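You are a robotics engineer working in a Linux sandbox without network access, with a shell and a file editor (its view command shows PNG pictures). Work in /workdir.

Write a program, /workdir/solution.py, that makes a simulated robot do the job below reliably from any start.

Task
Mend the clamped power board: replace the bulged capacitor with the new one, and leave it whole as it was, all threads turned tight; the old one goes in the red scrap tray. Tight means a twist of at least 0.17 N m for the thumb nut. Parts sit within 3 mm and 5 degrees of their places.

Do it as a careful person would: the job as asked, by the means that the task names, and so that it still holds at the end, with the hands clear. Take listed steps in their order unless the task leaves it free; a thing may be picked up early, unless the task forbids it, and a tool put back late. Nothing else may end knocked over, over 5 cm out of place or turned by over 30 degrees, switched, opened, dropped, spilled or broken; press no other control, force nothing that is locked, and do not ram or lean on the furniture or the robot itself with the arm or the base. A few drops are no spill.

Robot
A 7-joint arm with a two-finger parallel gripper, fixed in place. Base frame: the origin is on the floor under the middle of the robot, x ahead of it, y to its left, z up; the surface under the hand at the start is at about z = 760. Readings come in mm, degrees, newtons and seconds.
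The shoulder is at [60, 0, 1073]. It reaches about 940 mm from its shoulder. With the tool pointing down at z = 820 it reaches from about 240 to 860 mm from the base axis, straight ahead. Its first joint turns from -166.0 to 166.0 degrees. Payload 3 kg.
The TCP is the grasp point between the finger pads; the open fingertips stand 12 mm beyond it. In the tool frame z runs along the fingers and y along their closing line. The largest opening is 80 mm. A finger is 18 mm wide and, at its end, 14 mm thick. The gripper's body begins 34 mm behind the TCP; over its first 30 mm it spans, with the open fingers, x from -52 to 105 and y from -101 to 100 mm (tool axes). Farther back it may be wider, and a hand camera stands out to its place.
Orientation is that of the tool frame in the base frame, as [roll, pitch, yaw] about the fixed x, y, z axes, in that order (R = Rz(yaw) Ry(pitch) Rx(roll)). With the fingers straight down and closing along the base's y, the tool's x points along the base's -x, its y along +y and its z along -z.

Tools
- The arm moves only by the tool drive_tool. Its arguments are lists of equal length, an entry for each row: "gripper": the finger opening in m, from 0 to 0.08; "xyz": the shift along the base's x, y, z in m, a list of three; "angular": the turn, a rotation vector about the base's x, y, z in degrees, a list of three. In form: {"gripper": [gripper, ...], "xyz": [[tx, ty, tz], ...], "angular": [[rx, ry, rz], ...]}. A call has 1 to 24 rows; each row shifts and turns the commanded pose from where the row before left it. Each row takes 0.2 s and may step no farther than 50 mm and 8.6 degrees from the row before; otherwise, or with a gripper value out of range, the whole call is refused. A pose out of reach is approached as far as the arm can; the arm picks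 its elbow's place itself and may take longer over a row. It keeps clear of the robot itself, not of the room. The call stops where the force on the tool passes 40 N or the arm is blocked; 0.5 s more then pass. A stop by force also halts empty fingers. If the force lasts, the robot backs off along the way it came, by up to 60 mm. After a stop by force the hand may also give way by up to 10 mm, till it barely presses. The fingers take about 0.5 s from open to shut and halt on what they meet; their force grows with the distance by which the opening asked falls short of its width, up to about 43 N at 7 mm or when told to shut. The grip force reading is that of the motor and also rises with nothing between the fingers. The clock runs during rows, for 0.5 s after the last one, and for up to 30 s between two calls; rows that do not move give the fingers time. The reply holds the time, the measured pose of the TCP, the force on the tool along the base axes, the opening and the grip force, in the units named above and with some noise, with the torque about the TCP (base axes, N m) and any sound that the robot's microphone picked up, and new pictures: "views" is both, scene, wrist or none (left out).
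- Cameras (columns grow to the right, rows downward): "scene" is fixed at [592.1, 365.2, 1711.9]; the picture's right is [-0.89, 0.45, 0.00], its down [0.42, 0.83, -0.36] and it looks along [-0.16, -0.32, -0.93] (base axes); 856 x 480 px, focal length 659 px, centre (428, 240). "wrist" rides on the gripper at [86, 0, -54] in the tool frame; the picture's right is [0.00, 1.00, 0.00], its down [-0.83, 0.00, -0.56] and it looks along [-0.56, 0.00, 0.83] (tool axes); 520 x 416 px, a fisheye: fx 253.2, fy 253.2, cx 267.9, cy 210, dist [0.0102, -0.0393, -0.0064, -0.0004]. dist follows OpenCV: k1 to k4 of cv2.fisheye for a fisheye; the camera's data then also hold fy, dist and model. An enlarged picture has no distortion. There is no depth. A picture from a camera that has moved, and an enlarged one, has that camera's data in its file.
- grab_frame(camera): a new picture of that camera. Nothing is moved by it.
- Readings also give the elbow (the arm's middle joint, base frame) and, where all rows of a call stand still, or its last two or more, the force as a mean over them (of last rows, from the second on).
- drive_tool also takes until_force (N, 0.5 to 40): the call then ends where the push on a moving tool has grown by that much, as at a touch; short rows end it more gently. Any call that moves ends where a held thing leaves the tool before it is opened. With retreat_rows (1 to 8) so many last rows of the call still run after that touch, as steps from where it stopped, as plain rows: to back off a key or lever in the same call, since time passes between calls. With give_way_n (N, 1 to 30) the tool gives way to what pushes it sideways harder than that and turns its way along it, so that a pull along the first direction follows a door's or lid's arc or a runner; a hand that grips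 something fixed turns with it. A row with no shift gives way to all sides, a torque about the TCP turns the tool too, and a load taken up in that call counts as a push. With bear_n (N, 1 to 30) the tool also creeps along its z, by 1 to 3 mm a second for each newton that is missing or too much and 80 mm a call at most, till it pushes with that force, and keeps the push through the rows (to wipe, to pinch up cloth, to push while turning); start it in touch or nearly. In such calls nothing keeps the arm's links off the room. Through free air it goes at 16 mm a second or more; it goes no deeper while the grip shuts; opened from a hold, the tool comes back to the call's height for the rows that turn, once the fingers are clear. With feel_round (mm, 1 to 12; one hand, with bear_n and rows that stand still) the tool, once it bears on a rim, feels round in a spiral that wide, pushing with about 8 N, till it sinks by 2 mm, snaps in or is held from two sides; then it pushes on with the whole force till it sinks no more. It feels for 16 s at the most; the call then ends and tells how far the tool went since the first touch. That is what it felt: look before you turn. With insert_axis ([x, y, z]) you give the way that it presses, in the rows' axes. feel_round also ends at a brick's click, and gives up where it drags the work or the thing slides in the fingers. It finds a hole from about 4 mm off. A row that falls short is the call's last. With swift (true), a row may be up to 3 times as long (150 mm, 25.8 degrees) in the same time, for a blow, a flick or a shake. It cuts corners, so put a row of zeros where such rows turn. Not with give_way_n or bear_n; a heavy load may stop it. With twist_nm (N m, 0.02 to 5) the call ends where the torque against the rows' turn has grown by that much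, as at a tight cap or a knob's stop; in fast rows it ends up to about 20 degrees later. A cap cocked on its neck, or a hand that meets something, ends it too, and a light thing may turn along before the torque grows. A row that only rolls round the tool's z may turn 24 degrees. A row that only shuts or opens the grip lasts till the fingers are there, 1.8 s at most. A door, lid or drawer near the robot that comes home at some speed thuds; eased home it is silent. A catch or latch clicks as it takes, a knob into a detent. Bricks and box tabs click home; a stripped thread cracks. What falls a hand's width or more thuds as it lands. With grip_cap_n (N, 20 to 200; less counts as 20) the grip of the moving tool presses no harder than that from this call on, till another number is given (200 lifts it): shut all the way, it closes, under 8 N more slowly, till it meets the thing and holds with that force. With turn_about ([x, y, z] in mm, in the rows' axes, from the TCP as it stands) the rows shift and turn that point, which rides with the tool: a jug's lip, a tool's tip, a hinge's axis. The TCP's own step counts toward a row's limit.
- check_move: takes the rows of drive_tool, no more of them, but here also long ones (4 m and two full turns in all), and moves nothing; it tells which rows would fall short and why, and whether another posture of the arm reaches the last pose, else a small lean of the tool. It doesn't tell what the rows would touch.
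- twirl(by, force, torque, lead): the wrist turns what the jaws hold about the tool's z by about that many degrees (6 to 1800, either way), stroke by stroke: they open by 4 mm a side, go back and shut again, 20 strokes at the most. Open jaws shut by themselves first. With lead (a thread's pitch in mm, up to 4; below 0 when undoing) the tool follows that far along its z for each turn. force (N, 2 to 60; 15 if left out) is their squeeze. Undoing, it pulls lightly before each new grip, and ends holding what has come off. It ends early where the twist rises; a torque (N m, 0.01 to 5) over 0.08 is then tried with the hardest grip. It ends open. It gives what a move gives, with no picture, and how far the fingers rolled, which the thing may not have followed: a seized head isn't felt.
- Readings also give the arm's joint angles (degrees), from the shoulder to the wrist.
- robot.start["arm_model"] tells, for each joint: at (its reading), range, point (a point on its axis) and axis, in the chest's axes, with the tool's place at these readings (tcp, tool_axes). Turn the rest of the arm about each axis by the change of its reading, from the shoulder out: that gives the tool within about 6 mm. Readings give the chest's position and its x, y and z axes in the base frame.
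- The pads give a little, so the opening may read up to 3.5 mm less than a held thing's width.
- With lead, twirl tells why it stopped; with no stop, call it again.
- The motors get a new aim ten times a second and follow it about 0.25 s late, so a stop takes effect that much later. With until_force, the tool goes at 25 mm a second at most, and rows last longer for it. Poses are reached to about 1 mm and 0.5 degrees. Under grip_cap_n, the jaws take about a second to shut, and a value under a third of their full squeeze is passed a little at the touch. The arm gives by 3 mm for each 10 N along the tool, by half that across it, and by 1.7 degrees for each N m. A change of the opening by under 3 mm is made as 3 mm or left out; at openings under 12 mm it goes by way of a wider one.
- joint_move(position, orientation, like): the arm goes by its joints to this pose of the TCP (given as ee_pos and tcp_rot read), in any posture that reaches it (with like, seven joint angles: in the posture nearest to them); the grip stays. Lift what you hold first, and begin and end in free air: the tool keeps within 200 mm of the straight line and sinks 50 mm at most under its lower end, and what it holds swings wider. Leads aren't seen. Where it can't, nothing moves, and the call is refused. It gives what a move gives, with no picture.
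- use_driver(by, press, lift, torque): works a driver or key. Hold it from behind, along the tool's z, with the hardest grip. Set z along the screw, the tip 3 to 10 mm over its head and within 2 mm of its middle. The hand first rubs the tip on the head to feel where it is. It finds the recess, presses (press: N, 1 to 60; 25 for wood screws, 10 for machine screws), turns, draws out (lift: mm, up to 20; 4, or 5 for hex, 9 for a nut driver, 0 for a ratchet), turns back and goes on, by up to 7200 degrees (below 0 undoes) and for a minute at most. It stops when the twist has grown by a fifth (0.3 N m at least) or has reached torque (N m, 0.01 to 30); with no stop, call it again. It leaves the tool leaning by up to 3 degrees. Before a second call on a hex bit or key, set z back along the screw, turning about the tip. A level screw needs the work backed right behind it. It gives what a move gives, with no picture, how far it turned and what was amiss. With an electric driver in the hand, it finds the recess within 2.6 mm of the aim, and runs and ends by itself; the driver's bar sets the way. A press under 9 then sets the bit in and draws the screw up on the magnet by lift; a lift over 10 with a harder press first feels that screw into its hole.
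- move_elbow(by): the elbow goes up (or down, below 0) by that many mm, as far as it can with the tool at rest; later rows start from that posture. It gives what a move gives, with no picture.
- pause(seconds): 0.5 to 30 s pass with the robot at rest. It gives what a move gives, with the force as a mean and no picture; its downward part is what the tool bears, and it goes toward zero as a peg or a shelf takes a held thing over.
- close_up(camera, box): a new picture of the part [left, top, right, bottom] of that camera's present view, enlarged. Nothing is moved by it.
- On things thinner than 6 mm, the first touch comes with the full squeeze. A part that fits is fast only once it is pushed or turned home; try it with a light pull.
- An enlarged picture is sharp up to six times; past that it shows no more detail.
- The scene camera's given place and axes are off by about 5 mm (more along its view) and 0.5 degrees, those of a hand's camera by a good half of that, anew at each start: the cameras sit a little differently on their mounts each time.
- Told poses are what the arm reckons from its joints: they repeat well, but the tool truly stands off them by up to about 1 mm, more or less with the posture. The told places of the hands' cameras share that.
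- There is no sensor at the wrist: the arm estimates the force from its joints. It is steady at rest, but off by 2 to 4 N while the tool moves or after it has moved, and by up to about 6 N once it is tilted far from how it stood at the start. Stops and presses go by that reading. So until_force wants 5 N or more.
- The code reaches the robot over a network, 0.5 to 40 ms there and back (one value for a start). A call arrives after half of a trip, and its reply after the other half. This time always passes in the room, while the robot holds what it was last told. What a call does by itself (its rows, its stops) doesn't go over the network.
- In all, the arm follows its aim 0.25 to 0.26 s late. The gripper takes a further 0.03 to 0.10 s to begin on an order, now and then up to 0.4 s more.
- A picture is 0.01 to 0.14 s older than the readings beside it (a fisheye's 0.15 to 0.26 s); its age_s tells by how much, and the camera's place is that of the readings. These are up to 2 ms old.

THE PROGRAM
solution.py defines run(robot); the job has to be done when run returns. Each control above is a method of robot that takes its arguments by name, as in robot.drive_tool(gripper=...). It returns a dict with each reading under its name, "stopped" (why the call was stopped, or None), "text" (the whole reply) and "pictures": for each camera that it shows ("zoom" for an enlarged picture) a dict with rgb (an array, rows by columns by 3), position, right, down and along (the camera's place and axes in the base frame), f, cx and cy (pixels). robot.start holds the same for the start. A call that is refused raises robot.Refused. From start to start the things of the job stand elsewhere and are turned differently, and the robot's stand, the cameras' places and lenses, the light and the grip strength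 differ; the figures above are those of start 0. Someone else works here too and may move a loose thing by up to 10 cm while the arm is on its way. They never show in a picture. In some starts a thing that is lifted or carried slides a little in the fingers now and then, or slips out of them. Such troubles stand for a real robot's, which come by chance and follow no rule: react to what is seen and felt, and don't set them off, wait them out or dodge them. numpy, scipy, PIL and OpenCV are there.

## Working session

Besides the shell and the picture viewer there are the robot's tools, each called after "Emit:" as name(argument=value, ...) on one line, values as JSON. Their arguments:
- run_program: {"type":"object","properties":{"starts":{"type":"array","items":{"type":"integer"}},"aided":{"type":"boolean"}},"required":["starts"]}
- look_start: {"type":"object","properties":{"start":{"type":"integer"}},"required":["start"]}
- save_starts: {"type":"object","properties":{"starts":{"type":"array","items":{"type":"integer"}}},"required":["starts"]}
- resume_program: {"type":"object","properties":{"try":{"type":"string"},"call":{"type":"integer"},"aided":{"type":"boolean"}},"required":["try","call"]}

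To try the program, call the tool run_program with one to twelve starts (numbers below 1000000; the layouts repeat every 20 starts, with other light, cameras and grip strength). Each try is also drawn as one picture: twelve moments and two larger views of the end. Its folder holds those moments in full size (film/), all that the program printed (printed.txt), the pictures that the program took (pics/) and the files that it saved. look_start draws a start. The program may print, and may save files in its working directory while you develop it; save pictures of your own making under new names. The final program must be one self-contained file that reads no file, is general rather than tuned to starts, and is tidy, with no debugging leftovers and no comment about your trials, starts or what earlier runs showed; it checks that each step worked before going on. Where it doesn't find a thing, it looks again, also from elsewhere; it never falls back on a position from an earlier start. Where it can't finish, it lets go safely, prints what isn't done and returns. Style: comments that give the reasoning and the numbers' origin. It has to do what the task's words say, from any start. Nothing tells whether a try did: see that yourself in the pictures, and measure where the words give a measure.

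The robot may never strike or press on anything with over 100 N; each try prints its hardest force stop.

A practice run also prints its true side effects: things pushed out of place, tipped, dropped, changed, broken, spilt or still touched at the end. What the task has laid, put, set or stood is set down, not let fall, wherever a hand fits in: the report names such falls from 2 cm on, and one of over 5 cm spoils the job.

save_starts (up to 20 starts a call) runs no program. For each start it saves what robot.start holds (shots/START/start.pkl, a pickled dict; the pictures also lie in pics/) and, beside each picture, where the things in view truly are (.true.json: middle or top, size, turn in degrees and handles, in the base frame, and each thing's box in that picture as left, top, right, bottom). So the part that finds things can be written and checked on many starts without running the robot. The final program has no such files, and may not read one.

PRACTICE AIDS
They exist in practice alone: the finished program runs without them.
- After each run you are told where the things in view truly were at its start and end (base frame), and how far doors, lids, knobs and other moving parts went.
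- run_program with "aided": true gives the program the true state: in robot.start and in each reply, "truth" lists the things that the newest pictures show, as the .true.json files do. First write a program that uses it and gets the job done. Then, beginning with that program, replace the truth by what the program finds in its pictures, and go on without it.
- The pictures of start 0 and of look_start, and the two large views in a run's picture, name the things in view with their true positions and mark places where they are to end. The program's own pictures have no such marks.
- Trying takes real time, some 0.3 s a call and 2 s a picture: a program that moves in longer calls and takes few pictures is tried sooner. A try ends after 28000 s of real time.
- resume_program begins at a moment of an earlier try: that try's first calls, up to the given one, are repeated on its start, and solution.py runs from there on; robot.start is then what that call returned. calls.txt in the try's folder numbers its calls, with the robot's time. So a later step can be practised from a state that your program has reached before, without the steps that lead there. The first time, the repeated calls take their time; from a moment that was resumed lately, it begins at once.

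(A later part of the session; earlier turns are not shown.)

View /workdir/runs/082_start48154/film.png

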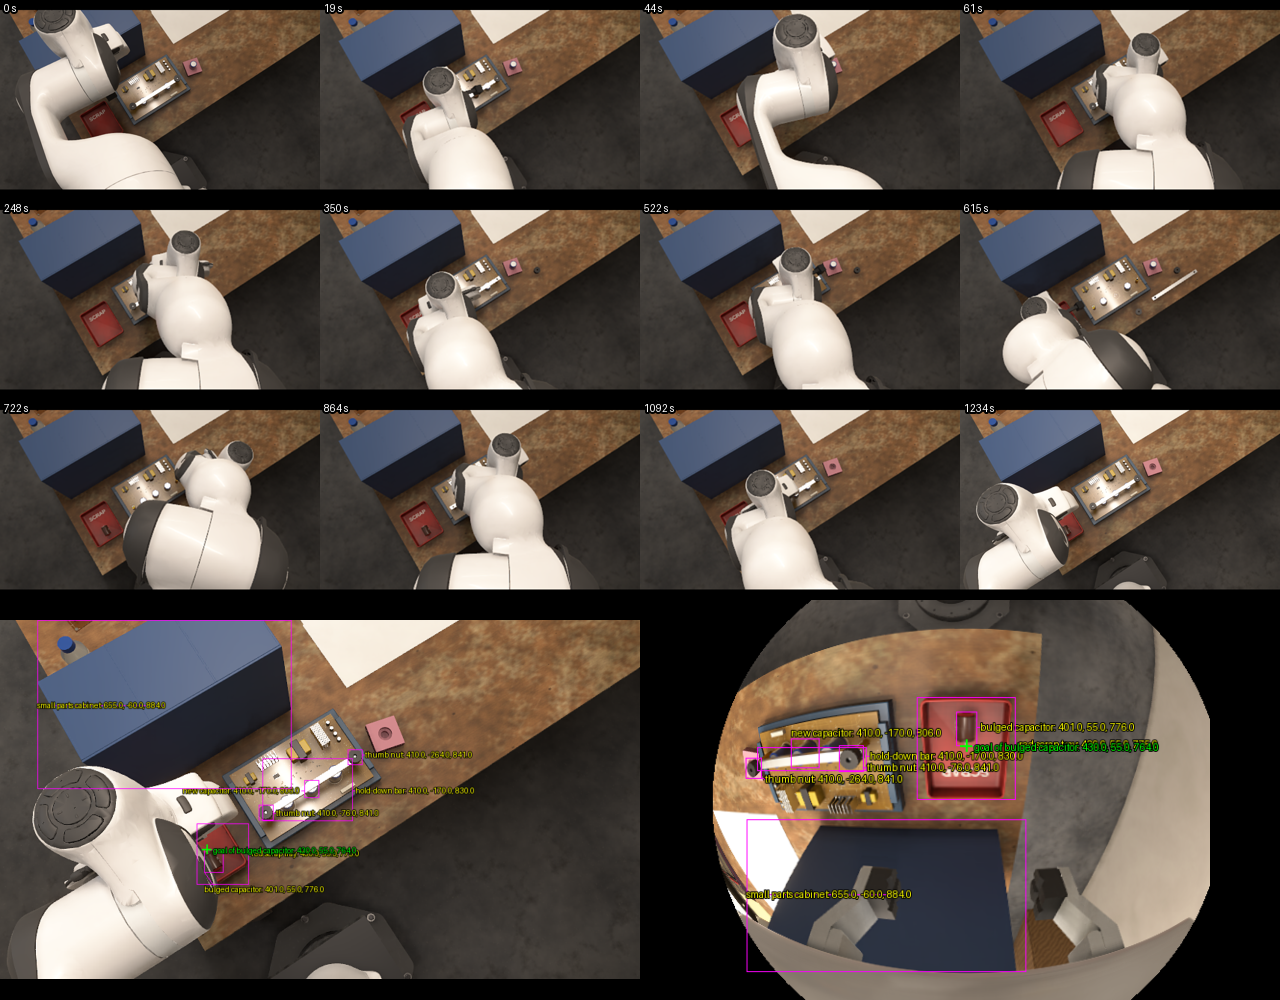

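Emit:
run_program(starts=[48160,48161,48162,48163,48164,48165,48166,48167,48168,48169])

```text
start 48160: the program ran to its end; ended at 1250 s after 445 calls; force stops 0; side effects: none; picture: runs/083_start48160/film.png
truly, at the start (base frame, mm): hold-down bar middle [552.0, 99.0, 830.0], turned -45.0 degrees; new capacitor middle [749.0, 28.0, 785.0], turned -72.0 degrees; thumb nut middle [485.0, 165.0, 841.0], turned -45.0 degrees; thumb nut middle [618.0, 33.0, 841.0], turned -45.0 degrees; bulged capacitor middle [552.0, 99.0, 806.0], turned -45.0 degrees; scrap top [407.0, 272.0, 764.0], turned -45.0 degrees
truly, at the end (base frame, mm): hold-down bar middle [552.0, 99.0, 830.0], turned -45.0 degrees; new capacitor middle [552.0, 99.0, 806.0], turned -45.0 degrees; thumb nut middle [485.0, 165.0, 841.0], turned -48.0 degrees; thumb nut middle [618.0, 33.0, 841.0], turned 5.0 degrees; bulged capacitor middle [393.0, 258.0, 776.0], turned -46.0 degrees; scrap top [407.0, 272.0, 764.0], turned -45.0 degrees; red scrap tray middle [407.0, 272.0, 775.0], turned -45.0 degrees; small parts cabinet middle [647.0, 350.0, 884.0], turned 135.0 degrees
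The board is mended.

start 48161: the program ran to its end; ended at 1199 s after 445 calls; force stops 0; side effects: none; picture: runs/083_start48161/film.png
truly, at the start (base frame, mm): hold-down bar middle [220.0, 410.0, 830.0], turned 0.0 degrees; new capacitor middle [476.0, 484.0, 785.0], turned 16.0 degrees; thumb nut middle [126.0, 410.0, 841.0], turned 0.0 degrees; thumb nut middle [314.0, 410.0, 841.0], turned 0.0 degrees; bulged capacitor middle [220.0, 410.0, 806.0], turned 0.0 degrees; scrap top [-5.0, 430.0, 764.0], turned 0.0 degrees; red scrap tray middle [-5.0, 430.0, 775.0], turned 0.0 degrees; small parts cabinet middle [110.0, 655.0, 884.0], turned 180.0 degrees
truly, at the end (base frame, mm): hold-down bar middle [220.0, 410.0, 830.0], turned 0.0 degrees; new capacitor middle [220.0, 410.0, 806.0], turned 0.0 degrees; thumb nut middle [126.0, 410.0, 841.0], turned 101.0 degrees; thumb nut middle [314.0, 410.0, 841.0], turned -103.0 degrees; bulged capacitor middle [-6.0, 409.0, 776.0], turned 0.0 degrees; scrap top [-5.0, 430.0, 764.0], turned 0.0 degrees; red scrap tray middle [-5.0, 430.0, 775.0], turned 0.0 degrees; small parts cabinet middle [110.0, 655.0, 884.0], turned 180.0 degrees
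The board is mended.

start 48162: the program ran to its end; ended at 1193 s after 432 calls; force stops 1, the hardest at 40 N; side effects: none; picture: runs/083_start48162/film.png
truly, at the start (base frame, mm): hold-down bar middle [587.0, 205.0, 830.0], turned -45.0 degrees; new capacitor middle [781.0, 34.0, 785.0], turned -30.0 degrees; thumb nut middle [520.0, 272.0, 841.0], turned -45.0 degrees; thumb nut middle [653.0, 139.0, 841.0], turned -45.0 degrees; bulged capacitor middle [587.0, 205.0, 806.0], turned -45.0 degrees; scrap top [442.0, 378.0, 764.0], turned -45.0 degrees
truly, at the end (base frame, mm): hold-down bar middle [587.0, 206.0, 830.0], turned -45.0 degrees; new capacitor middle [587.0, 205.0, 806.0], turned -45.0 degrees; thumb nut middle [520.0, 272.0, 841.0], turned 117.0 degrees; thumb nut middle [653.0, 139.0, 841.0], turned -122.0 degrees; bulged capacitor middle [431.0, 364.0, 776.0], turned -45.0 degrees; scrap top [442.0, 378.0, 764.0], turned -45.0 degrees; red scrap tray middle [442.0, 378.0, 775.0], turned -45.0 degrees; small drawer marked FEET middle [687.0, 461.0, 967.0], slid to 0.0 (shut 0.0, open 110.0); small parts cabinet middle [682.0, 456.0, 884.0], turned 135.0 degrees; small drawer marked RESISTORS middle [767.0, 382.0, 967.0], slid to 0.0 (shut 0.0, open 110.0)
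truly, parts that move: small drawer marked RESISTORS slides from 0 (shut) to 110 (open) mm: 0 at the start, 0 to 0 on the way, 0 at the end; small drawer marked FEET slides from 0 (shut) to 110 (open) mm: 0 at the start, 0 to 0 on the way, 0 at the end
The board is mended.

start 48163: the program ran to its end; ended at 1383 s after 537 calls; force stops 0; side effects: none; picture: runs/083_start48163/film.png
truly, at the start (base frame, mm): hold-down bar middle [481.0, 311.0, 830.0], turned -45.0 degrees; new capacitor middle [668.0, 221.0, 785.0], turned -57.0 degrees; thumb nut middle [414.0, 378.0, 841.0], turned -45.0 degrees; thumb nut middle [547.0, 245.0, 841.0], turned -45.0 degrees; bulged capacitor middle [481.0, 311.0, 806.0], turned -45.0 degrees; scrap top [336.0, 484.0, 764.0], turned -45.0 degrees; red scrap tray middle [336.0, 484.0, 775.0], turned -45.0 degrees; small parts cabinet middle [576.0, 562.0, 884.0], turned 135.0 degrees
truly, at the end (base frame, mm): hold-down bar middle [481.0, 311.0, 830.0], turned -45.0 degrees; new capacitor middle [481.0, 311.0, 806.0], turned -45.0 degrees; thumb nut middle [414.0, 378.0, 841.0], turned 113.0 degrees; thumb nut middle [547.0, 245.0, 841.0], turned -138.0 degrees; bulged capacitor middle [321.0, 467.0, 776.0], turned -45.0 degrees; scrap top [336.0, 484.0, 764.0], turned -45.0 degrees; red scrap tray middle [336.0, 484.0, 775.0], turned -45.0 degrees; small parts cabinet middle [576.0, 562.0, 884.0], turned 135.0 degrees
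Trying again: the bar slipped out of the fingers.
Trying again: the thumb nut isn't where it was a moment ago.
The board is mended.

start 48164: the program ran to its end; ended at 1241 s after 443 calls; force stops 0; side effects: none; picture: runs/083_start48164/film.png
truly, at the start (base frame, mm): hold-down bar middle [410.0, -170.0, 830.0], turned -90.0 degrees; new capacitor middle [428.0, -414.0, 785.0], turned -68.0 degrees; thumb nut middle [410.0, -76.0, 841.0], turned -90.0 degrees; thumb nut middle [410.0, -264.0, 841.0], turned -90.0 degrees; bulged capacitor middle [410.0, -170.0, 806.0], turned -90.0 degrees; scrap top [430.0, 55.0, 764.0], turned -90.0 degrees; small drawer marked FEET middle [662.0, -60.0, 967.0], slid to 0.0 (shut 0.0, open 110.0); small drawer marked RESISTORS middle [662.0, -172.0, 967.0], slid to 0.0 (shut 0.0, open 110.0); small drawer marked SALVAGE middle [662.0, 52.0, 967.0], slid to 0.0 (shut 0.0, open 110.0); red scrap tray middle [430.0, 55.0, 775.0], turned -90.0 degrees; small parts cabinet middle [655.0, -60.0, 884.0], turned 90.0 degrees; capacitor holder middle [428.0, -414.0, 768.0], turned -68.0 degrees
truly, at the end (base frame, mm): hold-down bar middle [410.0, -169.0, 830.0], turned -90.0 degrees; new capacitor middle [410.0, -170.0, 806.0], turned -90.0 degrees; thumb nut middle [410.0, -76.0, 841.0], turned -32.0 degrees; thumb nut middle [410.0, -264.0, 841.0], turned -70.0 degrees; bulged capacitor middle [402.0, 54.0, 776.0], turned -90.0 degrees; scrap top [430.0, 55.0, 764.0], turned -90.0 degrees; red scrap tray middle [430.0, 55.0, 775.0], turned -90.0 degrees; small drawer marked SALVAGE middle [662.0, 52.0, 967.0], slid to 0.0 (shut 0.0, open 110.0); small drawer marked FEET middle [662.0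, -60.0, 967.0], slid to 0.0 (shut 0.0, open 110.0); small parts cabinet middle [655.0, -60.0, 884.0], turned 90.0 degrees; small drawer marked RESISTORS middle [662.0, -172.0, 967.0], slid to 0.0 (shut 0.0, open 110.0)
truly, parts that move: small drawer marked FEET slides from 0 (shut) to 110 (open) mm: 0 at the start, 0 to 0 on the way, 0 at the end; small drawer marked RESISTORS slides from 0 (shut) to 110 (open) mm: 0 at the start, 0 to 0 on the way, 0 at the end; small drawer marked SALVAGE slides from 0 (shut) to 110 (open) mm: 0 at the start, 0 to 0 on the way, 0 at the end
The board is mended.

start 48165: the program ran to its end; ended at 1189 s after 430 calls; force stops 1, the hardest at 40 N; side effects: none; picture: runs/083_start48165/film.png
truly, at the start (base frame, mm): hold-down bar middle [481.0, 240.0, 830.0], turned -45.0 degrees; new capacitor middle [631.0, 102.0, 785.0], turned -50.0 degrees; thumb nut middle [414.0, 307.0, 841.0], turned -45.0 degrees; thumb nut middle [547.0, 174.0, 841.0], turned -45.0 degrees; bulged capacitor middle [481.0, 240.0, 806.0], turned -45.0 degrees; scrap top [336.0, 414.0, 764.0], turned -45.0 degrees; capacitor holder middle [631.0, 102.0, 768.0], turned -50.0 degrees; red scrap tray middle [336.0, 414.0, 775.0], turned -45.0 degrees
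truly, at the end (base frame, mm): hold-down bar middle [481.0, 240.0, 830.0], turned -45.0 degrees; new capacitor middle [481.0, 240.0, 806.0], turned -45.0 degrees; thumb nut middle [414.0, 307.0, 841.0], turned 113.0 degrees; thumb nut middle [547.0, 174.0, 841.0], turned -112.0 degrees; bulged capacitor middle [318.0, 398.0, 776.0], turned -45.0 degrees; scrap top [336.0, 414.0, 764.0], turned -45.0 degrees; red scrap tray middle [336.0, 414.0, 775.0], turned -45.0 degrees; small drawer marked SALVAGE middle [502.0, 576.0, 967.0], slid to 0.0 (shut 0.0, open 110.0); small parts cabinet middle [576.0, 491.0, 884.0], turned 135.0 degrees
truly, parts that move: small drawer marked SALVAGE slides from 0 (shut) to 110 (open) mm: 0 at the start, 0 to 0 on the way, 0 at the end
The board is mended.

start 48166: the program ran to its end; ended at 1275 s after 477 calls; force stops 0; side effects: none; picture: runs/083_start48166/film.png
truly, at the start (base frame, mm): hold-down bar middle [410.0, 240.0, 830.0], turned -45.0 degrees; new capacitor middle [559.0, 41.0, 785.0], turned -41.0 degrees; thumb nut middle [344.0, 307.0, 841.0], turned -45.0 degrees; thumb nut middle [477.0, 174.0, 841.0], turned -45.0 degrees; bulged capacitor middle [410.0, 240.0, 806.0], turned -45.0 degrees; scrap top [265.0, 414.0, 764.0], turned -45.0 degrees; small parts cabinet middle [506.0, 491.0, 884.0], turned 135.0 degrees; capacitor holder middle [559.0, 41.0, 768.0], turned -41.0 degrees
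truly, at the end (base frame, mm): hold-down bar middle [410.0, 240.0, 830.0], turned -45.0 degrees; new capacitor middle [410.0, 240.0, 806.0], turned -45.0 degrees; thumb nut middle [344.0, 307.0, 841.0], turned 113.0 degrees; thumb nut middle [477.0, 174.0, 841.0], turned -43.0 degrees; bulged capacitor middle [249.0, 395.0, 776.0], turned -45.0 degrees; scrap top [265.0, 414.0, 764.0], turned -45.0 degrees; red scrap tray middle [265.0, 414.0, 775.0], turned -45.0 degrees; small parts cabinet middle [506.0, 491.0, 884.0], turned 135.0 degrees
Trying again: the bar isn't where it was a moment ago.
The board is mended.

start 48167: the program ran to its end; ended at 1217 s after 434 calls; force stops 0; side effects: none; picture: runs/083_start48167/film.png
truly, at the start (base frame, mm): hold-down bar middle [516.0, 276.0, 830.0], turned -45.0 degrees; new capacitor middle [686.0, 142.0, 785.0], turned -38.0 degrees; thumb nut middle [450.0, 342.0, 841.0], turned -45.0 degrees; thumb nut middle [583.0, 209.0, 841.0], turned -45.0 degrees; bulged capacitor middle [516.0, 276.0, 806.0], turned -45.0 degrees; scrap top [371.0, 449.0, 764.0], turned -45.0 degrees; red scrap tray middle [371.0, 449.0, 775.0], turned -45.0 degrees
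truly, at the end (base frame, mm): hold-down bar middle [516.0, 276.0, 830.0], turned -45.0 degrees; new capacitor middle [516.0, 276.0, 806.0], turned -45.0 degrees; thumb nut middle [450.0, 342.0, 841.0], turned 113.0 degrees; thumb nut middle [583.0, 209.0, 841.0], turned 21.0 degrees; bulged capacitor middle [358.0, 432.0, 776.0], turned -45.0 degrees; scrap top [371.0, 449.0, 764.0], turned -45.0 degrees; red scrap tray middle [371.0, 449.0, 775.0], turned -45.0 degrees; small parts cabinet middle [612.0, 527.0, 884.0], turned 135.0 degrees
The board is mended.

start 48168: the program ran to its end; ended at 1197 s after 439 calls; force stops 0; side effects: none; picture: runs/083_start48168/film.png
truly, at the start (base frame, mm): hold-down bar middle [510.0, -170.0, 830.0], turned -90.0 degrees; new capacitor middle [438.0, -371.0, 785.0], turned -83.0 degrees; thumb nut middle [510.0, -76.0, 841.0], turned -90.0 degrees; thumb nut middle [510.0, -264.0, 841.0], turned -90.0 degrees; bulged capacitor middle [510.0, -170.0, 806.0], turned -90.0 degrees; scrap top [530.0, 55.0, 764.0], turned -90.0 degrees; capacitor holder middle [438.0, -371.0, 768.0], turned -83.0 degrees
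truly, at the end (base frame, mm): hold-down bar middle [510.0, -170.0, 830.0], turned -90.0 degrees; new capacitor middle [510.0, -170.0, 806.0], turned -90.0 degrees; thumb nut middle [510.0, -76.0, 841.0], turned 68.0 degrees; thumb nut middle [510.0, -264.0, 841.0], turned -154.0 degrees; bulged capacitor middle [501.0, 54.0, 776.0], turned -90.0 degrees; scrap top [530.0, 55.0, 764.0], turned -90.0 degrees; red scrap tray middle [530.0, 55.0, 775.0], turned -90.0 degrees; small parts cabinet middle [755.0, -60.0, 884.0], turned 90.0 degrees
The board is mended.

start 48169: the program ran to its end; ended at 1181 s after 435 calls; force stops 0; side effects: none; picture: runs/083_start48169/film.png
truly, at the start (base frame, mm): hold-down bar middle [552.0, 170.0, 830.0], turned -45.0 degrees; new capacitor middle [757.0, 26.0, 785.0], turned -67.0 degrees; thumb nut middle [485.0, 236.0, 841.0], turned -45.0 degrees; thumb nut middle [618.0, 103.0, 841.0], turned -45.0 degrees; bulged capacitor middle [552.0, 170.0, 806.0], turned -45.0 degrees; scrap top [407.0, 343.0, 764.0], turned -45.0 degrees; capacitor holder middle [757.0, 26.0, 768.0], turned -67.0 degrees
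truly, at the end (base frame, mm): hold-down bar middle [552.0, 169.0, 830.0], turned -45.0 degrees; new capacitor middle [552.0, 170.0, 806.0], turned -45.0 degrees; thumb nut middle [485.0, 236.0, 841.0], turned 47.0 degrees; thumb nut middle [618.0, 103.0, 841.0], turned 8.0 degrees; bulged capacitor middle [390.0, 328.0, 776.0], turned -45.0 degrees; scrap top [407.0, 343.0, 764.0], turned -45.0 degrees; red scrap tray middle [407.0, 343.0, 775.0], turned -45.0 degrees; small parts cabinet middle [647.0, 421.0, 884.0], turned 135.0 degrees
The board is mended.
```

```bash
cd /workdir && cmp solution.py dev/sol_082.py && echo same; cat dev/t_tight.py; grep -n twirl runs/083_start48169/calls.txt | tail -4; tail -22 runs/083_start48169/calls.txt
```

```text
same
import numpy as np
def run(robot):
    def nut():
        t = robot.close_up(camera='wrist', box=[150, 100, 400, 350]).get('truth', [])
        p = np.array(robot.start['ee_pos'])
        t = [x for x in t if 'nut' in x['name']]
        return min(t, key=lambda x: np.linalg.norm(np.array(x['centre']) - p))['yaw']
    print('start', robot.start['stopped'], robot.start.get('fingers rolled'), 'nut yaw', nut())
    for sign, tq in ((1, 0.17), (1, 0.20), (-1, 0.12), (-1, 0.17), (-1, 0.20), (-1, 0.24), (-1, 0.28), (-1, 0.35)):
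        r = robot.twirl(by=40 * sign, force=25, torque=tq, lead=1.0 * sign)
        print(sign, tq, 'rolled', r.get('fingers rolled'), r['stopped'], 'nut yaw', nut())
400:400 1035.3 s twirl
406:406 1102.3 s twirl
411:411 1143.8 s twirl
417:417 1160.5 s twirl
414 1146.2 s drive_tool
415 1147.5 s drive_tool
416 1148.9 s drive_tool
417 1160.5 s twirl
418 1161.4 s drive_tool
419 1161.5 s close_up
420 1161.7 s check_move
421 1162.9 s drive_tool
422 1164.0 s drive_tool
423 1165.0 s drive_tool
424 1165.0 s close_up
425 1167.3 s drive_tool
426 1168.4 s joint_move
427 1168.5 s check_move
428 1169.4 s drive_tool
429 1170.3 s drive_tool
430 1170.4 s grab_frame
431 1170.6 s check_move
432 1172.9 s drive_tool
433 1173.9 s drive_tool
434 1173.9 s close_up
435 1180.6 s drive_tool
```

```bash
cd /workdir && cp dev/t_tight.py solution.py
```

```text
(no output)
```

Emit:
resume_program(try="083_start48169", call=417, aided=true)

```text
start 48169: the program ran to its end; ended at 1240 s after 17 calls; force stops 0; side effects: none; picture: runs/084_start48169/film.png
truly, at the start (base frame, mm): hold-down bar middle [552.0, 170.0, 830.0], turned -45.0 degrees; new capacitor middle [757.0, 26.0, 785.0], turned -67.0 degrees; thumb nut middle [485.0, 236.0, 841.0], turned -45.0 degrees; thumb nut middle [618.0, 103.0, 841.0], turned -45.0 degrees; bulged capacitor middle [552.0, 170.0, 806.0], turned -45.0 degrees; scrap top [407.0, 343.0, 764.0], turned -45.0 degrees; capacitor holder middle [757.0, 26.0, 768.0], turned -67.0 degrees
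truly, at the end (base frame, mm): hold-down bar middle [552.0, 169.0, 830.0], turned -45.0 degrees; new capacitor middle [552.0, 170.0, 806.0], turned -45.0 degrees; thumb nut middle [485.0, 236.0, 841.0], turned 131.0 degrees; thumb nut middle [618.0, 103.0, 841.0], turned 8.0 degrees; bulged capacitor middle [390.0, 328.0, 776.0], turned -45.0 degrees; scrap top [407.0, 343.0, 764.0], turned -45.0 degrees; red scrap tray middle [407.0, 343.0, 775.0], turned -45.0 degrees; small parts cabinet middle [647.0, 421.0, 884.0], turned 135.0 degrees; capacitor holder middle [757.0, 26.0, 768.0], turned -67.0 degrees
start the twist at the wrist rose to the torque asked for 2.0 nut yaw 47.0
1 0.17 rolled 1.0 the twist at the wrist rose to the torque asked for nut yaw 45.0
1 0.2 rolled 1.0 the twist at the wrist rose to the torque asked for nut yaw 44.0
-1 0.12 rolled 0.0 the twist at the wrist rose to the torque asked for nut yaw 46.0
-1 0.17 rolled 0.0 the twist at the wrist rose to the torque asked for nut yaw 47.0
-1 0.2 rolled 0.0 the twist at the wrist rose to the torque asked for nut yaw 48.0
-1 0.24 rolled -1.0 the twist at the wrist rose to the torque asked for nut yaw 52.0
-1 0.28 rolled -40.0 None nut yaw 91.0
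-1 0.35 rolled -40.0 None nut yaw 131.0
```

```bash
cd /workdir && cp dev/sol_082.py solution.py && cmp solution.py runs/083_start48169/solution.py && echo "restored: identical to the file of the last 20 tries"
```

```text
restored: identical to the file of the last 20 tries
```

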